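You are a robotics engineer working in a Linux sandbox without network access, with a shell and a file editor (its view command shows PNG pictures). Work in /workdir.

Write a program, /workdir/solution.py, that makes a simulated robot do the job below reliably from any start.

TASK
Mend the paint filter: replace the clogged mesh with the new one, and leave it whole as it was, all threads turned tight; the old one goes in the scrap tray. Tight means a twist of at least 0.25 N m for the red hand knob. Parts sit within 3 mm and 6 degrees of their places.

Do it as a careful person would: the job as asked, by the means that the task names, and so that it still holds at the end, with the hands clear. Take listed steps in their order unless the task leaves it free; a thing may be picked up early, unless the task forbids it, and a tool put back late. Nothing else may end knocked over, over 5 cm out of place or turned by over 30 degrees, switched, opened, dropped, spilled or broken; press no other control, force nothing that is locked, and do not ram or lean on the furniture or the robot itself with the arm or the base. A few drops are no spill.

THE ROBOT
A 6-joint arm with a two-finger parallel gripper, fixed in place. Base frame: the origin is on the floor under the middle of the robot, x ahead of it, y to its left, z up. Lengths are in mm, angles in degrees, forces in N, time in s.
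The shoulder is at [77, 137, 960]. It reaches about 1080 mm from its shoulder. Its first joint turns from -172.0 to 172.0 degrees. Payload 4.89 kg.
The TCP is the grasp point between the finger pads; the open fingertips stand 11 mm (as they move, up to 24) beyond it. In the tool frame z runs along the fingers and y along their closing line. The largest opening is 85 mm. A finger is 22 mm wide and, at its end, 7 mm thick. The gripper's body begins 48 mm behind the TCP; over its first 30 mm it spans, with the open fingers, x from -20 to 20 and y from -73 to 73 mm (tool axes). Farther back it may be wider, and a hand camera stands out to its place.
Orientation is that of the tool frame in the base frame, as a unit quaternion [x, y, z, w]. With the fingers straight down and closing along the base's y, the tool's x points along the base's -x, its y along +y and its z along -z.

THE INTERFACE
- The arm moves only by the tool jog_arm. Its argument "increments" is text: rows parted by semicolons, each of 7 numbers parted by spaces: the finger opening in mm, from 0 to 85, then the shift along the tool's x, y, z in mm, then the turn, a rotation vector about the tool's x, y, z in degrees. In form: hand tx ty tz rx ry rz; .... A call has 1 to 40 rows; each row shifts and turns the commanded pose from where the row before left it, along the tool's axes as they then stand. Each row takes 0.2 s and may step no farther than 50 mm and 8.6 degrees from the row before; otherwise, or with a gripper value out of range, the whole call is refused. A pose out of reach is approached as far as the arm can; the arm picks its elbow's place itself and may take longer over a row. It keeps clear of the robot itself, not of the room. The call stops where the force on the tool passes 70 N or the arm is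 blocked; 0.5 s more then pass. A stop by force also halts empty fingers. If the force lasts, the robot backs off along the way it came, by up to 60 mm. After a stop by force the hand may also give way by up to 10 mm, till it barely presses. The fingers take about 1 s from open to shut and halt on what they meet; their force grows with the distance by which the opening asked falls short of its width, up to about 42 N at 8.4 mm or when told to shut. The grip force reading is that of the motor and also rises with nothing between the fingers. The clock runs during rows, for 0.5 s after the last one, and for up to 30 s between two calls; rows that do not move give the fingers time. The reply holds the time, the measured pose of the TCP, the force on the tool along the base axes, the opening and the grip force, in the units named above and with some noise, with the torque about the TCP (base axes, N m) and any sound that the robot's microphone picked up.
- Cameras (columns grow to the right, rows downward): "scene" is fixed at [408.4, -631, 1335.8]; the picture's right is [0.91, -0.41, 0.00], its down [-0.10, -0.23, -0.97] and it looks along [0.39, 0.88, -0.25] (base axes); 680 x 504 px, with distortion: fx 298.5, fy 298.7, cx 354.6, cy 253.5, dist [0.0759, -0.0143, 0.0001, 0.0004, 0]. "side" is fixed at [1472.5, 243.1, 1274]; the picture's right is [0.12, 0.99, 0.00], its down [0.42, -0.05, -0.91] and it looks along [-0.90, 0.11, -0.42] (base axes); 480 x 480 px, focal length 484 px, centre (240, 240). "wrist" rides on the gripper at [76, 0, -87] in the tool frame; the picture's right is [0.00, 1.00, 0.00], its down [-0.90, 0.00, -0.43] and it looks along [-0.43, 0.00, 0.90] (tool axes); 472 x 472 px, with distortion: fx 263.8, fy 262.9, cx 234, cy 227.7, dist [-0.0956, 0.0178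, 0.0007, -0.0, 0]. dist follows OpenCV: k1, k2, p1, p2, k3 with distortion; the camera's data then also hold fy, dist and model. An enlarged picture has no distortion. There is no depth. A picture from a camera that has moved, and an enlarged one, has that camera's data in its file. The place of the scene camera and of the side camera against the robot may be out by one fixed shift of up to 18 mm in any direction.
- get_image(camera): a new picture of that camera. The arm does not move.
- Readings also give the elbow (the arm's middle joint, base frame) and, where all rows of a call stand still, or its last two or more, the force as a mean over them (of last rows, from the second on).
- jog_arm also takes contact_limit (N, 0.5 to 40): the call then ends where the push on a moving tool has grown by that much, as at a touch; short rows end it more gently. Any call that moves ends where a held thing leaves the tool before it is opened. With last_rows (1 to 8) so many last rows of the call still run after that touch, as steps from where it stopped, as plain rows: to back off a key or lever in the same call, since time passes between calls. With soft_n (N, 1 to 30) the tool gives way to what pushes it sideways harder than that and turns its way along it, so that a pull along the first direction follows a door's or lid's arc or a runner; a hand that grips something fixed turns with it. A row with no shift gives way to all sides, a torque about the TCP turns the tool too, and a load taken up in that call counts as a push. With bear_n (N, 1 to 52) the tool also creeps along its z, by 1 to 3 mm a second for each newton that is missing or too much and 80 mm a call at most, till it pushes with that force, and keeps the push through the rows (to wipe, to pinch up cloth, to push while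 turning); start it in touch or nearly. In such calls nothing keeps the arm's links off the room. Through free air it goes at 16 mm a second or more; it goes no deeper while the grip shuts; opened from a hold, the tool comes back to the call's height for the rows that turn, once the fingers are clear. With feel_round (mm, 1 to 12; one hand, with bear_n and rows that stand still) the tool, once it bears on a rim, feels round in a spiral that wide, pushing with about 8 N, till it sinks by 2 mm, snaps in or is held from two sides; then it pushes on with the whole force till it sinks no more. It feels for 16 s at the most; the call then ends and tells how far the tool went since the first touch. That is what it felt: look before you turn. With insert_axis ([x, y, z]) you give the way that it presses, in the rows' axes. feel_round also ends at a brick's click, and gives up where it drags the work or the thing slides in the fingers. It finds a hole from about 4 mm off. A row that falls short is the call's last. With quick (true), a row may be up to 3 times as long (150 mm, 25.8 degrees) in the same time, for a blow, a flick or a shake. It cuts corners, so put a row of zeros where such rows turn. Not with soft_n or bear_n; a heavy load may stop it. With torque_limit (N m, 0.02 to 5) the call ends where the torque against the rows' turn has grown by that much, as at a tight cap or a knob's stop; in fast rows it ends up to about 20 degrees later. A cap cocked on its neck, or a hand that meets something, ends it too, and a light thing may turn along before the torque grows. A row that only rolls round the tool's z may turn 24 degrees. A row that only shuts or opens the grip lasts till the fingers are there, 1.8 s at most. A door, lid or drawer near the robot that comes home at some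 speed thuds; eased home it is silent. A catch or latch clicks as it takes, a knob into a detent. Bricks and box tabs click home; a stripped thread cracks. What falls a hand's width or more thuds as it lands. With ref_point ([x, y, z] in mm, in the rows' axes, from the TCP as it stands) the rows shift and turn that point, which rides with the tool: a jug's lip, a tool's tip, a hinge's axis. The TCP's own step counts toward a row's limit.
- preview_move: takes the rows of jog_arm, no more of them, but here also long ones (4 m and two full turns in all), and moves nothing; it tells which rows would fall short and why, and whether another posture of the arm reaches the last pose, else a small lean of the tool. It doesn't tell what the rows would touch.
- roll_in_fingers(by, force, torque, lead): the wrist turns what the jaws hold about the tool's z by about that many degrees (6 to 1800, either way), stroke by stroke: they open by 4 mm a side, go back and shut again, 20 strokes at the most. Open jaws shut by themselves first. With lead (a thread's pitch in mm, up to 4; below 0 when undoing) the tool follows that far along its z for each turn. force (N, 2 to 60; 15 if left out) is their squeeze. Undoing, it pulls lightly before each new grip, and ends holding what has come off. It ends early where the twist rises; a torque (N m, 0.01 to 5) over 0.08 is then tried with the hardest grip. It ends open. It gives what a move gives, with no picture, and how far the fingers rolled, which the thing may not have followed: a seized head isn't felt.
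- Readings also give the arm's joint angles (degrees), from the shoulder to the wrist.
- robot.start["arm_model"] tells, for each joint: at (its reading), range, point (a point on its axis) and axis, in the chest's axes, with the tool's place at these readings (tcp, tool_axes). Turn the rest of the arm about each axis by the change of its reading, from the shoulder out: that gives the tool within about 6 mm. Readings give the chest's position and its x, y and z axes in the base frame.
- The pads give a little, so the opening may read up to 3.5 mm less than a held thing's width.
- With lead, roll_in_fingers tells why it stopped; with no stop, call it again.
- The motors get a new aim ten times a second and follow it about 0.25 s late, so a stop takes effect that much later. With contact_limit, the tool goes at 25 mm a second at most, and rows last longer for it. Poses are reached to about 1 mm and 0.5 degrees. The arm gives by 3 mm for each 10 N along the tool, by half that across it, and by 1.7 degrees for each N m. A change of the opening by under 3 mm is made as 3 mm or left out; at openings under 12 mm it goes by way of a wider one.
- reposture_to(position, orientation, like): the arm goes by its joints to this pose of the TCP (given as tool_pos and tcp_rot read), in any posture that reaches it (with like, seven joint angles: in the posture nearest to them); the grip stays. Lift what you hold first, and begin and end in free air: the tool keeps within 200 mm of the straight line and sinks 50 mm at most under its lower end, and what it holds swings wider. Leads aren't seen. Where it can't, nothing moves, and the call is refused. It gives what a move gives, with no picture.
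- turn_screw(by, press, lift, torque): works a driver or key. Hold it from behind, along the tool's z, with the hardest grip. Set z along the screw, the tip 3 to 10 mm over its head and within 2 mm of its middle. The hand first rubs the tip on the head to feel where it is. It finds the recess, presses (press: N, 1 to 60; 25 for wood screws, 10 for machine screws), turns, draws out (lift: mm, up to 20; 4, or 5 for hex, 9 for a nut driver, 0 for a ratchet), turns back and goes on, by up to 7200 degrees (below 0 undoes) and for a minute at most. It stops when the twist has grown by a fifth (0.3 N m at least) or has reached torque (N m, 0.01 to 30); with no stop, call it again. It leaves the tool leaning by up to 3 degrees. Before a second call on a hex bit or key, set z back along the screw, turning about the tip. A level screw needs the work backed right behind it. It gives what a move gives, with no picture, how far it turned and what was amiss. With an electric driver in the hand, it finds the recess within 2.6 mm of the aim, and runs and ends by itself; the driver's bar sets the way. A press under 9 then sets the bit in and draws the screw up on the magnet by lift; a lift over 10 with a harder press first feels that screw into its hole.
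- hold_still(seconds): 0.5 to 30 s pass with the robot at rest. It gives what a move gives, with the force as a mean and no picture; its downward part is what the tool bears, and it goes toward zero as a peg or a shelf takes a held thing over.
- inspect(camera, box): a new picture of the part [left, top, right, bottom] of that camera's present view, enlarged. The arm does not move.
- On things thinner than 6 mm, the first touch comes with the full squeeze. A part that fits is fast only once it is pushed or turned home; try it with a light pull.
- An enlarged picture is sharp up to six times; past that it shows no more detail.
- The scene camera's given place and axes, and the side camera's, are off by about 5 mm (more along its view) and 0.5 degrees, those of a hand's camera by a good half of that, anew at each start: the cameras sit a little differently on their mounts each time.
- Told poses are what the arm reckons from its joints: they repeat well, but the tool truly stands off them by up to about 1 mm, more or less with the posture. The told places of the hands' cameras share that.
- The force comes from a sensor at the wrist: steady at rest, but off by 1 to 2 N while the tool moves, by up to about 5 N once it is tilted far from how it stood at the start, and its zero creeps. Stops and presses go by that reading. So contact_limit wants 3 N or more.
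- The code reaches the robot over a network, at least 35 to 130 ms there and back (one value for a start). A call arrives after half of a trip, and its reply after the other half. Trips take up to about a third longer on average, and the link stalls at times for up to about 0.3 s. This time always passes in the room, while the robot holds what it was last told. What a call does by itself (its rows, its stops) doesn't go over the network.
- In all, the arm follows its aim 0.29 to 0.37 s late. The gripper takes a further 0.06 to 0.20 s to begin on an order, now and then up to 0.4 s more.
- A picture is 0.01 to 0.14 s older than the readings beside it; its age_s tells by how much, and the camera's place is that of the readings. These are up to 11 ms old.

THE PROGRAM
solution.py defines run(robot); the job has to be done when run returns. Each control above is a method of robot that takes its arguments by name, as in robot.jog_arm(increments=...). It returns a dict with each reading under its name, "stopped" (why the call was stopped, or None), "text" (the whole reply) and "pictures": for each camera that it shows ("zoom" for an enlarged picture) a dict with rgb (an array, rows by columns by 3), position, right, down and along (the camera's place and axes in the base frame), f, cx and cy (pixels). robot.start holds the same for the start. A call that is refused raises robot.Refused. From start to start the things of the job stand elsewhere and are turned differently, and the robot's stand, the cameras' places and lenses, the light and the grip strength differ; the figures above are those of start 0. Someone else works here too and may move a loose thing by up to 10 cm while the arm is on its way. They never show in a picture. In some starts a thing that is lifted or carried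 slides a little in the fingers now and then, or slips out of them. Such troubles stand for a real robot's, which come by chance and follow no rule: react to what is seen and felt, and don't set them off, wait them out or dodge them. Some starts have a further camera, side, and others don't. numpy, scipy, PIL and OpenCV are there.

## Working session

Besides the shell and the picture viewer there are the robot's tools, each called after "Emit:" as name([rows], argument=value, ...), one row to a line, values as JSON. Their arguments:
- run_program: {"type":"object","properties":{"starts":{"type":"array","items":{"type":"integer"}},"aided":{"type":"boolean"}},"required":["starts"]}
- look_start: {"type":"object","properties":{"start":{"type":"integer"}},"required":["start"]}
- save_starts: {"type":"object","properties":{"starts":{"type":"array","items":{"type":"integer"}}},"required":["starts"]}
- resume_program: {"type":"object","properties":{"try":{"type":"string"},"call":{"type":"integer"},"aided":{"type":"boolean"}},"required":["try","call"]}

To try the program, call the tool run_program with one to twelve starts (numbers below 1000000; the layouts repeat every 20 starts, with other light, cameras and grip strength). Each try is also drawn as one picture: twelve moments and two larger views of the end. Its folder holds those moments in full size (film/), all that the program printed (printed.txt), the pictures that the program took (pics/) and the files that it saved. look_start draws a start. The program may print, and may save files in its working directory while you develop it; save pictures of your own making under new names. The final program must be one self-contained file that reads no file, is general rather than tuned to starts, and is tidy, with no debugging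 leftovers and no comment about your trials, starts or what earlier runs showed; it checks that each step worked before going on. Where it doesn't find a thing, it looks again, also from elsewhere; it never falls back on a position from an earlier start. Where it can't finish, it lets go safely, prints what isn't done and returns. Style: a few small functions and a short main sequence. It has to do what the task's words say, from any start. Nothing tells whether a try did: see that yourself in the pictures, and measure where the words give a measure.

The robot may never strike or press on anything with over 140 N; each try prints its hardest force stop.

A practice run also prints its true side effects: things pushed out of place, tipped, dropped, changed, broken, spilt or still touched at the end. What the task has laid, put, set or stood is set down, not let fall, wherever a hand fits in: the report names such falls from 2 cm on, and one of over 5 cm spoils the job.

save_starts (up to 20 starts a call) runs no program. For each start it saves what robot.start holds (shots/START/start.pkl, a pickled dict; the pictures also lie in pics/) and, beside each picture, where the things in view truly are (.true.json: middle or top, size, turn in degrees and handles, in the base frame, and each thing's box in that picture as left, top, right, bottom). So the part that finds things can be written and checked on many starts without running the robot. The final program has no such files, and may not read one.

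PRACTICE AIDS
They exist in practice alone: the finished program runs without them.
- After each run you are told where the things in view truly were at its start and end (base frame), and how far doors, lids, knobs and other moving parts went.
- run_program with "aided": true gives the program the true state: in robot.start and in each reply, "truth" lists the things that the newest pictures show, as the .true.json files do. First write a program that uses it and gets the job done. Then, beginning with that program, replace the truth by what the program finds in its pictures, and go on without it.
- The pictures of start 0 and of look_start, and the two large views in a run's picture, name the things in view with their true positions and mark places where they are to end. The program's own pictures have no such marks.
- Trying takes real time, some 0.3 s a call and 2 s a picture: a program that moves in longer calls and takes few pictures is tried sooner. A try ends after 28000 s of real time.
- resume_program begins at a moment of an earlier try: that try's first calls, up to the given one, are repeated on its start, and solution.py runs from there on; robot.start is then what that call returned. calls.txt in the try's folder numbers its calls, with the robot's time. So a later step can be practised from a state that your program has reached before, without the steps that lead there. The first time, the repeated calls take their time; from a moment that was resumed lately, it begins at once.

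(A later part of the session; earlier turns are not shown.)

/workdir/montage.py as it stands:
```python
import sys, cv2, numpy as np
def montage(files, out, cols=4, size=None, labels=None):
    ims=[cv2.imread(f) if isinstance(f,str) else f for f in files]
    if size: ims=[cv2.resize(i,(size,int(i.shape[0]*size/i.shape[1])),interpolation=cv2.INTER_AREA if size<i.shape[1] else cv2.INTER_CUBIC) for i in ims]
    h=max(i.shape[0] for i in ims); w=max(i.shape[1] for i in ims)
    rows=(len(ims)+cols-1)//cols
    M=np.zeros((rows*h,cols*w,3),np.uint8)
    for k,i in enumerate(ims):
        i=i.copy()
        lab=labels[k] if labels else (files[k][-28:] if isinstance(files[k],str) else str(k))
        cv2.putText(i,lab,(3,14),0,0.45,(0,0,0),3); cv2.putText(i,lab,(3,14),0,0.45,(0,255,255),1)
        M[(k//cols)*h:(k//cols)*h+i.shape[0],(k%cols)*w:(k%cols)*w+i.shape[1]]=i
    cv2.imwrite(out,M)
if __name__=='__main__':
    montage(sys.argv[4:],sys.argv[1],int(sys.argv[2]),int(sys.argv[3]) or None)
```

Emit:
run_program(starts=[20,21,22,23,24,25,26,27,28,29,30,31], aided=true)

```text
start 20: the program ran to its end; ended at 861 s after 425 calls; force stops 0; side effects: none; picture: runs/016_start20/film.png
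truly, at the start (base frame, mm): new mesh middle [758.0, 515.0, 760.0], turned -160.0 degrees; filter housing middle [660.0, 375.0, 804.0], turned 0.0 degrees; brass seal collar middle [660.0, 375.0, 847.0], turned 0.0 degrees; red hand knob middle [660.0, 375.0, 865.0], turned 0.0 degrees; scrap tray top [826.0, 295.0, 739.0], turned 3.0 degrees; steel upright middle [400.0, 310.0, 827.0], turned 0.0 degrees; steel upright middle [400.0, 400.0, 827.0], turned 0.0 degrees; steel upright middle [310.0, 310.0, 827.0], turned 0.0 degrees; upright socket box middle [305.0, 238.0, 790.0], turned 0.0 degrees; scrap tray middle [826.0, 295.0, 750.0], turned 3.0 degrees
truly, at the end (base frame, mm): new mesh middle [660.0, 375.0, 792.0], turned 123.0 degrees; filter housing middle [659.0, 375.0, 804.0], turned 0.0 degrees; brass seal collar middle [661.0, 375.0, 847.0], turned -130.0 degrees; red hand knob middle [660.0, 375.0, 865.0], turned 28.0 degrees; clogged mesh middle [826.0, 294.0, 764.0], turned -120.0 degrees; scrap tray top [826.0, 295.0, 739.0], turned 3.0 degrees; scrap tray middle [826.0, 295.0, 750.0], turned 3.0 degrees; steel upright middle [400.0, 400.0, 827.0], turned 0.0 degrees; steel upright middle [400.0, 310.0, 827.0], turned 0.0 degrees; leaflet middle [775.0, 670.0, 868.0], turned 4.0 degrees; rock wool slab middle [355.0, 510.0, 826.0], turned 0.0 degrees; black leakage switch middle [978.0, 330.0, 772.0], turned 0.0 degrees; steel upright middle [310.0, 400.0, 827.0], turned 0.0 degrees; steel upright middle [310.0, 310.0, 827.0], turned 0.0 degrees; white blanking piece middle [965.0, 470.0, 746.0], turned 0.0 degrees; upright socket box middle [305.0, 238.0, 790.0], turned 0.0 degrees
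Looking again: the brass collar is not where it was.

start 21: the program ran to its end; ended at 779 s after 384 calls; force stops 0; side effects: none; picture: runs/016_start21/film.png
truly, at the start (base frame, mm): new mesh middle [589.0, 519.0, 760.0], turned -92.0 degrees; filter housing middle [660.0, 375.0, 804.0], turned 0.0 degrees; brass seal collar middle [660.0, 375.0, 847.0], turned 0.0 degrees; red hand knob middle [660.0, 375.0, 865.0], turned 0.0 degrees; scrap tray top [852.0, 349.0, 739.0], turned -14.0 degrees; steel upright middle [400.0, 310.0, 827.0], turned 0.0 degrees; steel upright middle [400.0, 400.0, 827.0], turned 0.0 degrees; upright socket box middle [305.0, 238.0, 790.0], turned 0.0 degrees; steel upright middle [310.0, 310.0, 827.0], turned 0.0 degrees; scrap tray middle [852.0, 349.0, 750.0], turned -14.0 degrees
truly, at the end (base frame, mm): new mesh middle [660.0, 375.0, 792.0], turned -151.0 degrees; filter housing middle [660.0, 375.0, 804.0], turned 0.0 degrees; brass seal collar middle [661.0, 375.0, 847.0], turned 15.0 degrees; red hand knob middle [660.0, 375.0, 865.0], turned 149.0 degrees; clogged mesh middle [854.0, 349.0, 764.0], turned 0.0 degrees; scrap tray top [852.0, 349.0, 739.0], turned -14.0 degrees; steel upright middle [400.0, 400.0, 827.0], turned 0.0 degrees; scrap tray middle [852.0, 349.0, 750.0], turned -14.0 degrees; steel upright middle [400.0, 310.0, 827.0], turned 0.0 degrees; leaflet middle [767.0, 674.0, 868.0], turned -7.0 degrees; rock wool slab middle [355.0, 510.0, 826.0], turned 0.0 degrees; steel upright middle [310.0, 400.0, 827.0], turned 0.0 degrees; black leakage switch middle [978.0, 330.0, 772.0], turned 0.0 degrees; steel upright middle [310.0, 310.0, 827.0], turned 0.0 degrees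; white blanking piece middle [965.0, 470.0, 746.0], turned 0.0 degrees; upright socket box middle [305.0, 238.0, 790.0], turned 0.0 degrees

start 22: the program ran to its end; ended at 830 s after 402 calls; force stops 0; side effects: none; picture: runs/016_start22/film.png
truly, at the start (base frame, mm): new mesh middle [585.0, 462.0, 760.0], turned 89.0 degrees; filter housing middle [710.0, 475.0, 804.0], turned 0.0 degrees; brass seal collar middle [710.0, 475.0, 847.0], turned 0.0 degrees; red hand knob middle [710.0, 475.0, 865.0], turned 0.0 degrees; scrap tray top [820.0, 616.0, 739.0], turned -3.0 degrees; steel upright middle [450.0, 410.0, 827.0], turned 0.0 degrees; upright socket box middle [355.0, 338.0, 790.0], turned 0.0 degrees; steel upright middle [360.0, 410.0, 827.0], turned 0.0 degrees; steel upright middle [450.0, 500.0, 827.0], turned 0.0 degrees; steel upright middle [360.0, 500.0, 827.0], turned 0.0 degrees
truly, at the end (base frame, mm): new mesh middle [710.0, 475.0, 792.0], turned -45.0 degrees; filter housing middle [710.0, 475.0, 804.0], turned 15.0 degrees; brass seal collar middle [710.0, 475.0, 847.0], turned 0.0 degrees; red hand knob middle [710.0, 475.0, 865.0], turned 29.0 degrees; clogged mesh middle [856.0, 606.0, 764.0], turned -1.0 degrees; scrap tray top [820.0, 616.0, 739.0], turned -3.0 degrees; scrap tray middle [820.0, 616.0, 750.0], turned -3.0 degrees; steel upright middle [450.0, 500.0, 827.0], turned 0.0 degrees; steel upright middle [450.0, 410.0, 827.0], turned 0.0 degrees; leaflet middle [768.0, 803.0, 868.0], turned -1.0 degrees; rock wool slab middle [405.0, 610.0, 826.0], turned 0.0 degrees; steel upright middle [360.0, 500.0, 827.0], turned 0.0 degrees; black leakage switch middle [1028.0, 430.0,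 772.0], turned 0.0 degrees; steel upright middle [360.0, 410.0, 827.0], turned 0.0 degrees; white blanking piece middle [1015.0, 570.0, 746.0], turned 0.0 degrees; upright socket box middle [355.0, 338.0, 790.0], turned 0.0 degrees

start 23: the program ran to its end; ended at 864 s after 412 calls; force stops 0; side effects: none; picture: runs/016_start23/film.png
truly, at the start (base frame, mm): new mesh middle [404.0, 711.0, 760.0], turned 132.0 degrees; filter housing middle [560.0, 525.0, 804.0], turned 0.0 degrees; brass seal collar middle [560.0, 525.0, 847.0], turned 0.0 degrees; red hand knob middle [560.0, 525.0, 865.0], turned 0.0 degrees; scrap tray top [721.0, 519.0, 739.0], turned 10.0 degrees; steel upright middle [300.0, 460.0, 827.0], turned 0.0 degrees; steel upright middle [210.0, 460.0, 827.0], turned 0.0 degrees; upright socket box middle [205.0, 388.0, 790.0], turned 0.0 degrees; steel upright middle [300.0, 550.0, 827.0], turned 0.0 degrees; steel upright middle [210.0, 550.0, 827.0], turned 0.0 degrees
truly, at the end (base frame, mm): new mesh middle [561.0, 525.0, 792.0], turned 87.0 degrees; filter housing middle [560.0, 525.0, 804.0], turned 45.0 degrees; brass seal collar middle [560.0, 525.0, 847.0], turned 0.0 degrees; red hand knob middle [560.0, 525.0, 865.0], turned 85.0 degrees; clogged mesh middle [721.0, 520.0, 764.0], turned -30.0 degrees; scrap tray top [721.0, 519.0, 739.0], turned 10.0 degrees; scrap tray middle [721.0, 519.0, 750.0], turned 10.0 degrees; steel upright middle [300.0, 550.0, 827.0], turned 0.0 degrees; steel upright middle [300.0, 460.0, 827.0], turned 0.0 degrees; rock wool slab middle [255.0, 660.0, 826.0], turned 0.0 degrees; black leakage switch middle [878.0, 480.0, 772.0], turned 0.0 degrees; steel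 upright middle [210.0, 550.0, 827.0], turned 0.0 degrees; steel upright middle [210.0, 460.0, 827.0], turned 0.0 degrees; white blanking piece middle [865.0, 620.0, 746.0], turned 0.0 degrees; leaflet middle [633.0, 894.0, 868.0], turned -4.0 degrees; upright socket box middle [205.0, 388.0, 790.0], turned 0.0 degrees
Looking again: the housing is not where it was.

start 24: the program ran to its end; ended at 853 s after 395 calls; force stops 0; side effects: none; picture: runs/016_start24/film.png
truly, at the start (base frame, mm): new mesh middle [520.0, 305.0, 760.0], turned -62.0 degrees; filter housing middle [610.0, 375.0, 804.0], turned 0.0 degrees; brass seal collar middle [610.0, 375.0, 847.0], turned 0.0 degrees; red hand knob middle [610.0, 375.0, 865.0], turned 0.0 degrees; scrap tray top [800.0, 303.0, 739.0], turned 25.0 degrees; steel upright middle [260.0, 400.0, 827.0], turned 0.0 degrees; steel upright middle [260.0, 310.0, 827.0], turned 0.0 degrees; steel upright middle [350.0, 400.0, 827.0], turned 0.0 degrees; steel upright middle [350.0, 310.0, 827.0], turned 0.0 degrees; rock wool slab middle [305.0, 510.0, 826.0], turned 0.0 degrees; upright socket box middle [255.0, 238.0, 790.0], turned 0.0 degrees
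truly, at the end (base frame, mm): new mesh middle [610.0, 375.0, 792.0], turned -2.0 degrees; filter housing middle [609.0, 375.0, 804.0], turned -135.0 degrees; brass seal collar middle [610.0, 375.0, 847.0], turned 0.0 degrees; red hand knob middle [610.0, 375.0, 865.0], turned -92.0 degrees; clogged mesh middle [800.0, 303.0, 764.0], turned -30.0 degrees; scrap tray top [800.0, 303.0, 739.0], turned 25.0 degrees; steel upright middle [350.0, 400.0, 827.0], turned 0.0 degrees; leaflet middle [639.0, 647.0, 868.0], turned 16.0 degrees; steel upright middle [350.0, 310.0, 827.0], turned 0.0 degrees; scrap tray middle [800.0, 303.0, 750.0], turned 25.0 degrees; rock wool slab middle [305.0, 510.0, 826.0], turned 0.0 degrees; steel upright middle [260.0, 400.0, 827.0], turned 0.0 degrees; black leakage switch middle [928.0, 330.0, 772.0], turned 0.0 degrees; steel upright middle [260.0, 310.0, 827.0], turned 0.0 degrees; white blanking piece middle [915.0, 470.0, 746.0], turned 0.0 degrees; upright socket box middle [255.0, 238.0, 790.0], turned 0.0 degrees
Looking again: the red knob slipped out of the fingers.

start 25: the program ran to its end; ended at 422 s after 192 calls; force stops 0; side effects: none; picture: runs/016_start25/film.png
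truly, at the start (base frame, mm): new mesh middle [437.0, 487.0, 760.0], turned 32.0 degrees; filter housing middle [610.0, 525.0, 804.0], turned 0.0 degrees; brass seal collar middle [610.0, 525.0, 847.0], turned 0.0 degrees; red hand knob middle [610.0, 525.0, 865.0], turned 0.0 degrees; scrap tray top [789.0, 624.0, 739.0], turned -20.0 degrees; steel upright middle [350.0, 550.0, 827.0], turned 0.0 degrees; steel upright middle [350.0, 460.0, 827.0], turned 0.0 degrees; steel upright middle [260.0, 550.0, 827.0], turned 0.0 degrees; steel upright middle [260.0, 460.0, 827.0], turned 0.0 degrees; rock wool slab middle [305.0, 660.0, 826.0], turned 0.0 degrees; upright socket box middle [255.0, 388.0, 790.0], turned 0.0 degrees
truly, at the end (base frame, mm): new mesh middle [437.0, 487.0, 760.0], turned 32.0 degrees; filter housing middle [610.0, 525.0, 804.0], turned 0.0 degrees; brass seal collar middle [610.0, 525.0, 847.0], turned 0.0 degrees; red hand knob middle [627.0, 602.0, 753.0], turned -180.0 degrees; scrap tray top [789.0, 624.0, 739.0], turned -20.0 degrees; steel upright middle [350.0, 460.0, 827.0], turned 0.0 degrees; steel upright middle [350.0, 550.0, 827.0], turned 0.0 degrees; steel upright middle [260.0, 460.0, 827.0], turned 0.0 degrees; upright socket box middle [255.0, 388.0, 790.0], turned 0.0 degrees
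Looking again: the red knob slipped out of the fingers.
Stopped, as the red knob is not to be found standing on the table. Not done: take off the red knob; take off the brass collar; take off the housing; take off the pressure ring; scrap the clogged mesh; fit the new mesh; fit the pressure ring; fit the housing; fit the brass collar; fit the red knob; tighten the knob

start 26: the program ran to its end; ended at 896 s after 425 calls; force stops 0; side effects: none; picture: runs/016_start26/film.png
truly, at the start (base frame, mm): new mesh middle [374.0, 420.0, 760.0], turned -30.0 degrees; filter housing middle [510.0, 525.0, 804.0], turned 0.0 degrees; brass seal collar middle [510.0, 525.0, 847.0], turned 0.0 degrees; red hand knob middle [510.0, 525.0, 865.0], turned 0.0 degrees; scrap tray top [689.0, 534.0, 739.0], turned 16.0 degrees; steel upright middle [250.0, 460.0, 827.0], turned 0.0 degrees; steel upright middle [250.0, 550.0, 827.0], turned 0.0 degrees; steel upright middle [160.0, 460.0, 827.0], turned 0.0 degrees; steel upright middle [160.0, 550.0, 827.0], turned 0.0 degrees; rock wool slab middle [205.0, 660.0, 826.0], turned 0.0 degrees; upright socket box middle [155.0, 388.0, 790.0], turned 0.0 degrees
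truly, at the end (base frame, mm): new mesh middle [510.0, 525.0, 792.0], turned -10.0 degrees; filter housing middle [510.0, 524.0, 804.0], turned -120.0 degrees; brass seal collar middle [510.0, 525.0, 847.0], turned 30.0 degrees; red hand knob middle [510.0, 525.0, 865.0], turned 28.0 degrees; clogged mesh middle [687.0, 534.0, 764.0], turned 0.0 degrees; scrap tray top [689.0, 534.0, 739.0], turned 16.0 degrees; scrap tray middle [689.0, 534.0, 750.0], turned 16.0 degrees; steel upright middle [250.0, 550.0, 827.0], turned 0.0 degrees; steel upright middle [250.0, 460.0, 827.0], turned 0.0 degrees; rock wool slab middle [205.0, 660.0, 826.0], turned 0.0 degrees; leaflet middle [585.0, 870.0, 868.0], turned 19.0 degrees; black leakage switch middle [828.0, 480.0, 772.0], turned 0.0 degrees; steel upright middle [160.0, 550.0, 827.0], turned 0.0 degrees; steel upright middle [160.0, 460.0, 827.0], turned 0.0 degrees; white blanking piece middle [815.0, 620.0, 746.0], turned 0.0 degrees; upright socket box middle [155.0, 388.0, 790.0], turned 0.0 degrees
Looking again: the new mesh is not where it was.

start 27: the program ran to its end; ended at 807 s after 401 calls; force stops 0; side effects: none; picture: runs/016_start27/film.png
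truly, at the start (base frame, mm): new mesh middle [674.0, 231.0, 760.0], turned 75.0 degrees; filter housing middle [660.0, 375.0, 804.0], turned 0.0 degrees; brass seal collar middle [660.0, 375.0, 847.0], turned 0.0 degrees; red hand knob middle [660.0, 375.0, 865.0], turned 0.0 degrees; scrap tray top [841.0, 302.0, 739.0], turned -21.0 degrees; steel upright middle [310.0, 310.0, 827.0], turned 0.0 degrees; steel upright middle [310.0, 400.0, 827.0], turned 0.0 degrees; steel upright middle [400.0, 310.0, 827.0], turned 0.0 degrees; steel upright middle [400.0, 400.0, 827.0], turned 0.0 degrees; upright socket box middle [305.0, 238.0, 790.0], turned 0.0 degrees; rock wool slab middle [355.0, 510.0, 826.0], turned 0.0 degrees
truly, at the end (base frame, mm): new mesh middle [661.0, 375.0, 792.0], turned 150.0 degrees; filter housing middle [660.0, 375.0, 804.0], turned -120.0 degrees; brass seal collar middle [660.0, 375.0, 847.0], turned 0.0 degrees; red hand knob middle [660.0, 375.0, 865.0], turned 146.0 degrees; clogged mesh middle [845.0, 316.0, 764.0], turned 0.0 degrees; scrap tray top [841.0, 302.0, 739.0], turned -21.0 degrees; steel upright middle [400.0, 400.0, 827.0], turned 0.0 degrees; scrap tray middle [841.0, 302.0, 750.0], turned -21.0 degrees; steel upright middle [400.0, 310.0, 827.0], turned 0.0 degrees; rock wool slab middle [355.0, 510.0, 826.0], turned 0.0 degrees; leaflet middle [663.0, 734.0, 868.0], turned 3.0 degrees; steel upright middle [310.0, 400.0, 827.0], turned 0.0 degrees; black leakage switch middle [978.0, 330.0, 772.0], turned 0.0 degrees; steel upright middle [310.0, 310.0, 827.0], turned 0.0 degrees; white blanking piece middle [965.0, 470.0, 746.0], turned 0.0 degrees; upright socket box middle [305.0, 238.0, 790.0], turned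 0.0 degrees

start 28: the program ran to its end; ended at 884 s after 426 calls; force stops 0; side effects: none; picture: runs/016_start28/film.png
truly, at the start (base frame, mm): new mesh middle [486.0, 536.0, 760.0], turned 88.0 degrees; filter housing middle [510.0, 475.0, 804.0], turned 0.0 degrees; brass seal collar middle [510.0, 475.0, 847.0], turned 0.0 degrees; red hand knob middle [510.0, 475.0, 865.0], turned 0.0 degrees; scrap tray top [661.0, 392.0, 739.0], turned 21.0 degrees; steel upright middle [250.0, 410.0, 827.0], turned 0.0 degrees; scrap tray middle [661.0, 392.0, 750.0], turned 21.0 degrees; steel upright middle [250.0, 500.0, 827.0], turned 0.0 degrees
truly, at the end (base frame, mm): new mesh middle [510.0, 475.0, 792.0], turned 149.0 degrees; filter housing middle [510.0, 474.0, 804.0], turned 4.0 degrees; brass seal collar middle [510.0, 475.0, 847.0], turned -45.0 degrees; red hand knob middle [510.0, 475.0, 865.0], turned 83.0 degrees; clogged mesh middle [661.0, 392.0, 764.0], turned -60.0 degrees; scrap tray top [661.0, 392.0, 739.0], turned 21.0 degrees; scrap tray middle [661.0, 392.0, 750.0], turned 21.0 degrees; steel upright middle [250.0, 500.0, 827.0], turned 0.0 degrees; steel upright middle [250.0, 410.0, 827.0], turned 0.0 degrees; rock wool slab middle [205.0, 610.0, 826.0], turned 0.0 degrees; leaflet middle [610.0, 822.0, 868.0], turned 11.0 degrees; steel upright middle [160.0, 500.0, 827.0], turned 0.0 degrees; black leakage switch middle [828.0, 430.0, 772.0], turned 0.0 degrees; steel upright middle [160.0, 410.0, 827.0], turned 0.0 degrees; white blanking piece middle [815.0, 570.0, 746.0], turned 0.0 degrees; upright socket box middle [155.0, 338.0, 790.0], turned 0.0 degrees
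Looking again: the new mesh is not where it was.

start 29: the program ran to its end; ended at 841 s after 400 calls; force stops 1, the hardest at 70 N; side effects: none; picture: runs/016_start29/film.png
truly, at the start (base frame, mm): new mesh middle [606.0, 455.0, 760.0], turned -38.0 degrees; filter housing middle [610.0, 375.0, 804.0], turned 0.0 degrees; brass seal collar middle [610.0, 375.0, 847.0], turned 0.0 degrees; red hand knob middle [610.0, 375.0, 865.0], turned 0.0 degrees; scrap tray top [803.0, 322.0, 739.0], turned 8.0 degrees; steel upright middle [350.0, 310.0, 827.0], turned 0.0 degrees; steel upright middle [350.0, 400.0, 827.0], turned 0.0 degrees; steel upright middle [260.0, 310.0, 827.0], turned 0.0 degrees; steel upright middle [260.0, 400.0, 827.0], turned 0.0 degrees; upright socket box middle [255.0, 238.0, 790.0], turned 0.0 degrees; rock wool slab middle [305.0, 510.0, 826.0], turned 0.0 degrees
truly, at the end (base frame, mm): new mesh middle [610.0, 375.0, 792.0], turned 82.0 degrees; filter housing middle [610.0, 374.0, 804.0], turned 0.0 degrees; brass seal collar middle [610.0, 375.0, 847.0], turned -135.0 degrees; red hand knob middle [610.0, 375.0, 865.0], turned 23.0 degrees; clogged mesh middle [802.0, 322.0, 764.0], turned -60.0 degrees; scrap tray top [803.0, 322.0, 739.0], turned 8.0 degrees; steel upright middle [350.0, 400.0, 827.0], turned 0.0 degrees; scrap tray middle [803.0, 322.0, 750.0], turned 8.0 degrees; steel upright middle [350.0, 310.0, 827.0], turned 0.0 degrees; leaflet middle [650.0, 699.0, 868.0], turned 19.0 degrees; rock wool slab middle [305.0, 510.0, 826.0], turned 0.0 degrees; steel upright middle [260.0, 400.0, 827.0], turned 0.0 degrees; black leakage switch middle [928.0, 330.0, 772.0],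 turned 0.0 degrees; steel upright middle [260.0, 310.0, 827.0], turned 0.0 degrees; white blanking piece middle [915.0, 470.0, 746.0], turned 0.0 degrees; upright socket box middle [255.0, 238.0, 790.0], turned 0.0 degrees
Looking again: the arm did not get through (stopped in row 5: the force on the tool changed by as much as was asked; the commanded pose now lies on the row's line, as far along as the tool got).

start 30: the program ran to its end; ended at 803 s after 400 calls; force stops 0; side effects: none; picture: runs/016_start30/film.png
truly, at the start (base frame, mm): new mesh middle [657.0, 338.0, 760.0], turned 9.0 degrees; filter housing middle [660.0, 475.0, 804.0], turned 0.0 degrees; brass seal collar middle [660.0, 475.0, 847.0], turned 0.0 degrees; red hand knob middle [660.0, 475.0, 865.0], turned 0.0 degrees; scrap tray top [731.0, 587.0, 739.0], turned 6.0 degrees; steel upright middle [400.0, 410.0, 827.0], turned 0.0 degrees; steel upright middle [310.0, 410.0, 827.0], turned 0.0 degrees; steel upright middle [400.0, 500.0, 827.0], turned 0.0 degrees; upright socket box middle [305.0, 338.0, 790.0], turned 0.0 degrees
truly, at the end (base frame, mm): new mesh middle [660.0, 475.0, 792.0], turned 161.0 degrees; filter housing middle [660.0, 474.0, 804.0], turned -16.0 degrees; brass seal collar middle [660.0, 475.0, 847.0], turned -15.0 degrees; red hand knob middle [660.0, 475.0, 865.0], turned 28.0 degrees; clogged mesh middle [732.0, 588.0, 764.0], turned 30.0 degrees; scrap tray top [731.0, 587.0, 739.0], turned 6.0 degrees; scrap tray middle [731.0, 587.0, 750.0], turned 6.0 degrees; steel upright middle [400.0, 500.0, 827.0], turned 0.0 degrees; steel upright middle [400.0, 410.0, 827.0], turned 0.0 degrees; rock wool slab middle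 [355.0, 610.0, 826.0], turned 0.0 degrees; leaflet middle [685.0, 826.0, 868.0], turned 2.0 degrees; steel upright middle [310.0, 500.0, 827.0], turned 0.0 degrees; black leakage switch middle [978.0, 430.0, 772.0], turned 0.0 degrees; steel upright middle [310.0, 410.0, 827.0], turned 0.0 degrees; white blanking piece middle [965.0, 570.0, 746.0], turned 0.0 degrees; upright socket box middle [305.0, 338.0, 790.0], turned 0.0 degrees

start 31: the program ran to its end; ended at 42 s after 32 calls; force stops 0; side effects: none; picture: runs/016_start31/film.png
truly, at the start (base frame, mm): new mesh middle [454.0, 470.0, 760.0], turned -98.0 degrees; filter housing middle [560.0, 475.0, 804.0], turned 0.0 degrees; brass seal collar middle [560.0, 475.0, 847.0], turned 0.0 degrees; red hand knob middle [560.0, 475.0, 865.0], turned 0.0 degrees; scrap tray top [742.0, 482.0, 739.0], turned 8.0 degrees
truly, at the end (base frame, mm): new mesh middle [454.0, 470.0, 760.0], turned -98.0 degrees; filter housing middle [560.0, 475.0, 804.0], turned 0.0 degrees; brass seal collar middle [560.0, 475.0, 847.0], turned 0.0 degrees; red hand knob middle [560.0, 475.0, 865.0], turned 0.0 degrees; scrap tray top [742.0, 482.0, 739.0], turned 8.0 degrees; steel upright middle [210.0, 500.0, 827.0], turned 0.0 degrees; steel upright middle [210.0, 410.0, 827.0], turned 0.0 degrees; steel upright middle [300.0, 500.0, 827.0], turned 0.0 degrees; rock wool slab middle [255.0, 610.0, 826.0], turned 0.0 degrees; steel upright middle [300.0, 410.0, 827.0], turned 0.0 degrees
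Stopped, as the filter is not in sight. Not done: take off the red knob; take off the brass collar; take off the housing; take off the pressure ring; scrap the clogged mesh; fit the new mesh; fit the pressure ring; fit the housing; fit the brass collar; fit the red knob; tighten the knob
```

```bash
cd /workdir; cut -c1-170 runs/016_start31/log.txt | head -24; echo; grep -B7 -A8 "Looking again" runs/016_start29/log.txt | cut -c1-230; grep -n "70 N\|hardest" runs/016_start29/log.txt | head -3 | cut -c1-300; echo; for s in 24 25; do grep -B5 -A1 "slipped" runs/016_start$s/log.txt | cut -c1-220; done
```

```text
2 2s place_filter/find_knob [ 579.    51.8 1180. ] tilt 0.0 j6 -9.1 F [-0.4  0.  -0.9] T -0.02 w 85.2  
3 5s place_filter/find_knob/hover [ 648.9  340.2 1179.6] tilt 0.3 j6 -15.2 F [ 0.   0.  -0.8] T -0.02 w 85.2  
5    SEE red knob NONE [562.3 471.8 882.5] off [  2.8 -53.9 141.1] turn [-0.  -0.4 -0.2] sc 0.21 q 0.91 err [ 2.3 -3.2  5.5]
6    SEE red knob NONE [956.4 345.2 698.3] off [-15.1  -8.2  24.2] turn [ 1.9 -7.2 31.5] sc 0.16 q 0.27 err [ 397.7 -129.  -178.6]
7    SEE red knob NONE [561.1 756.8 665.8] off [ -6.6 -33.6  44.6] turn [13.9  3.1 26.7] sc 0.18 q 0.38 err [  -0.2  284.5 -210.8]
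8    SEE red knob NONE [1084.3  351.6  593.7] off [ 25.9  -5.5 -34.1] turn [-5.4 -6.2 28.7] sc 0.18 q 0.30 err [ 525.8 -124.2 -283.2]
9 11s place_filter/find_knob/hover [ 510.6  259.8 1179.4] tilt 0.1 j6 -15.3 F [-0.1 -0.1 -0.5] T -0.01 w 85.2  
11    SEE red knob NONE [834.5 323.5 875. ] off [0.3 4.6 9.7] turn [  2.6  -2.6 -31.6] sc 0.19 q 0.27 err [ 275.1 -151.1   -2. ]
12    SEE red knob NONE [627.8 847.6 585.4] off [ -3.2   7.4 -16.9] turn [ -6.9  -0.5 -23.9] sc 0.17 q 0.42 err [  67.6  371.2 -291.5]
13 16s place_filter/find_knob/hover [ 450.5  557.8 1180.2] tilt 0.0 j6 -15.2 F [ 0.1 -0.3 -0.3] T 0.0 w 85.2  
15 18s place_filter/find_knob/hover [ 358.6  426.1 1179.3] tilt 0.1 j6 -15.0 F [-0.2  0.1 -0.6] T -0.01 w 85.2  
17    SEE red knob NONE [806.6 352.8 863.6] off [-83.6   7.6  75.5] turn [ -1.2   1.9 -31.7] sc 0.15 q 0.30 err [ 246.2 -122.3  -13.4]
18 22s place_filter/find_knob/hover [ 737.3   58.5 1179.3] tilt 0.1 j6 -15.2 F [-0.1  0.6 -0.1] T -0.01 w 85.2  
20    SEE red knob NONE [882.  283.4 875.5] off [-5.5 -7.5 27.1] turn [ 12.7   5.6 -21.4] sc 0.16 q 0.31 err [ 321.4 -188.9   -1.2]
21 25s place_filter/find_knob/hover [ 577.2   45.3 1179.4] tilt 0.3 j6 -15.2 F [-0.3 -0.4 -0.6] T -0.01 w 85.2  
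23 28s place_filter/find_knob/hover [ 698.5 -233.1 1179. ] tilt 0.1 j6 -15.1 F [ 0.2 -0.3 -0.9] T -0.01 w 85.2  
25 30s place_filter/find_knob/hover [ 547.9 -178.1 1180. ] tilt 0.3 j6 -15.4 F [ 0.3 -0.3 -0.6] T -0.02 w 85.2  
27 36s place_filter/find_knob/hover [ 179.   670.9 1181.1] tilt 0.1 j6 -15.0 F [-0.1 -0.4 -0.8] T -0.01 w 85.2  
29 38s place_filter/find_knob/hover [ 151.2  513.1 1180.6] tilt 0.3 j6 -15.1 F [ 0.1  0.1 -0.4] T -0.01 w 85.2  
31    SEE red knob NONE [-448.   279.8  507.4] off [-47.   -9.9 -51.3] turn [  3.1   2.9 -12. ] sc 0.22 q 0.37 err [-1008.6  -194.5  -369.5]
## Stopped, as the filter is not in sight. Not done: take off the red knob; take off the brass collar; take off the housing; take off the pressure ring; scrap the clogged
32 42s _run_module_as_main/_run_code/let_go [ 151.2  512.8 1225.6] tilt 0.3 j6 -15.1 F [ 0.   0.  -0.7] T -0.02 w 85.2  

99 218s take_off/pick/unscrew/regrip_knob [611.5 372.8 892.3] tilt 0.4 j6 130.0 F [-0.4  0.4 -0.2] T 0.01 w 53.5  
100 220s take_off/pick/unscrew/regrip_knob/close_on/set_fingers [609.8 373.5 893. ] tilt 0.1 j6 130.0 F [-5.4  1.6  1.5] T 0.01 w 36.7  
101 222s take_off/pick/unscrew/turn_knob/spin [610.2 373.4 893. ] tilt 0.1 j6 118.2 F [-8.8 -0.6  2.7] T -0.02 w 36.7  
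102 226s take_off/pick/unscrew/turn_knob/spin [608.8 374.6 894.1] tilt 0.2 j6 -169.6 F [-9.7  4.8  1.3] T -0.03 w 36.7  
103 228s take_off/pick/unscrew/rise [608.8 374.7 894.1] tilt 0.3 j6 -169.7 F [-11.8   4.3  -3.7] T 0.01 w 36.7  
104 230s take_off/pick/unscrew/rise [608.8 374.7 894.1] tilt 0.3 j6 -169.7 F [-9.1  4.   0.2] T -0.01 w 36.7  
105 232s take_off/pick/rise [608.9 374.7 894.1] tilt 0.3 j6 -169.7 F [-0.7  1.6 -1.3] T 0.0 w 36.7 stopped in row 5: the force on the tool changed by as much a 
## Looking again: the arm did not get through (stopped in row 5: the force on the tool changed by as much as was asked; the commanded pose now lies on the row's line, as far along as the tool got).
   PLAN red knob [685.8 478.2 768.6] roll 28 tilt 0 gap 30 inside 0
106 234s let_go/park/set_down/carry_to/travel/fly [607.4 374.2 903.7] tilt 1.0 j6 -169.6 F [-2.4 -0.3 -1.3] T -0.02 w 36.7 stopped in row 3: the force on the tool passed its limit at  ['stops so far: 1, the hardest at 70 N']
107 235s let_go/rise [607.4 374.2 903.7] tilt 1.0 j6 -169.6 F [-0.9  0.3 -0.1] T -0.03 w 36.7 stopped in row 3: the force on the tool changed by as much a ['stops so far: 1, the hardest at 70 N']
108 236s let_go/release/set_fingers [607.4 374.2 903.7] tilt 1.0 j6 -169.6 F [-0.7  0.1 -0.1] T -0.02 w 53.5  ['stops so far: 1, the hardest at 70 N']
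109 238s let_go [607.2 373.4 948.3] tilt 1.0 j6 -169.6 F [-0.5 -0.4 -0.1] T -0.02 w 53.5  ['stops so far: 1, the hardest at 70 N']
110 241s locate/look_at/fly [601.  372.1 965.2] tilt 0.2 j6 -169.6 F [-0.3  0.2 -0.2] T -0.01 w 53.5  ['stops so far: 1, the hardest at 70 N']
111    SEE red knob ok [610.3 373.7 884.1] off [ 2.5  0.  -9.9] turn [  0.1  -0.2 -47.4] sc 0.59 q 0.92 err [ 0.4 -1.3  0.1]
   PLAN red knob [610.3 373.7 892.6] roll 10 tilt 0 gap 56 inside 0
103:106 234s let_go/park/set_down/carry_to/travel/fly [607.4 374.2 903.7] tilt 1.0 j6 -169.6 F [-2.4 -0.3 -1.3] T -0.02 w 36.7 stopped in row 3: the force on the tool passed its limit at  ['stops so far: 1, the hardest at 70 N']
104:107 235s let_go/rise [607.4 374.2 903.7] tilt 1.0 j6 -169.6 F [-0.9  0.3 -0.1] T -0.03 w 36.7 stopped in row 3: the force on the tool changed by as much a ['stops so far: 1, the hardest at 70 N']
105:108 236s let_go/release/set_fingers [607.4 374.2 903.7] tilt 1.0 j6 -169.6 F [-0.7  0.1 -0.1] T -0.02 w 53.5  ['stops so far: 1, the hardest at 70 N']

114 259s take_off/pick/rise [610.8 372.1 914.2] tilt 0.4 j6 -169.9 F [-0.3 -0.3 -1.2] T -0.02 w 36.7  
115    SEE red knob ok [612.3 371.  906. ] off [ 1.5 -0.9  1.2] turn [   0.1    0.  -107.7] sc 0.50 q 0.90 err [ 0.3 -2.   0. ]
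   HOLD [1.2 1.4 8.2] axis [0.3 0.2]
   PLAN red knob [701.3 479.6 767.2] roll -63 tilt 0 gap 30 inside 0
116 264s take_off/park/set_down/carry_to/travel/fly [688.3 462.6 924.2] tilt 0.5 j6 -79.4 F [-0.2 -0.5 -0.7] T -0.02 w 24.6 stopped in row 18: the held thing left the tool; the command ['heard: thud']
## Looking again: the red knob slipped out of the fingers.
117 266s let_go/release/set_fingers [688.1 462.3 924. ] tilt 0.5 j6 -79.4 F [ 0.  -0.1 -0.7] T -0.01 w 53.4  
115    SEE red knob ok [607.  527.1 905.5] off [-1.2 -0.3  0.3] turn [  0.7   0.  -96.5] sc 0.49 q 0.88 err [-0.9  1.2 -0.5]
   HOLD [-1.4 -1.7  8.5] axis [-0.4  0.3]
   PLAN red knob [636.7 631.6 767.3] roll 9 tilt 0 gap 30 inside 0
116 255s take_off/park/set_down/carry_to/travel/fly [636.  631.7 925.2] tilt 0.4 j6 8.4 F [-0.2  0.1 -0.6] T 0.02 w 36.8  
117 256s take_off/park/set_down/carry_to/travel [636.1 631.7 834.1] tilt 0.4 j6 8.4 F [-0.3  0.3 -0.3] T 0.02 w 24.4 stopped in row 5: the held thing left the tool; the commande ['heard: thud']
## Looking again: the red knob slipped out of the fingers.
118 258s let_go/release/set_fingers [636.1 631.6 834.4] tilt 0.4 j6 8.4 F [-0.4  0.4  0.2] T 0.01 w 53.6  
```

```bash
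cd /workdir && python3 montage.py tmp/m.png 3 420 $(ls runs/016_start31/pics/*_wrist.png | sed -n '3p') $(ls runs/016_start31/pics/*_zoom.png | head -2) $(ls runs/016_start25/pics/*_zoom.png | tail -6)
```

```text
(no output)
```

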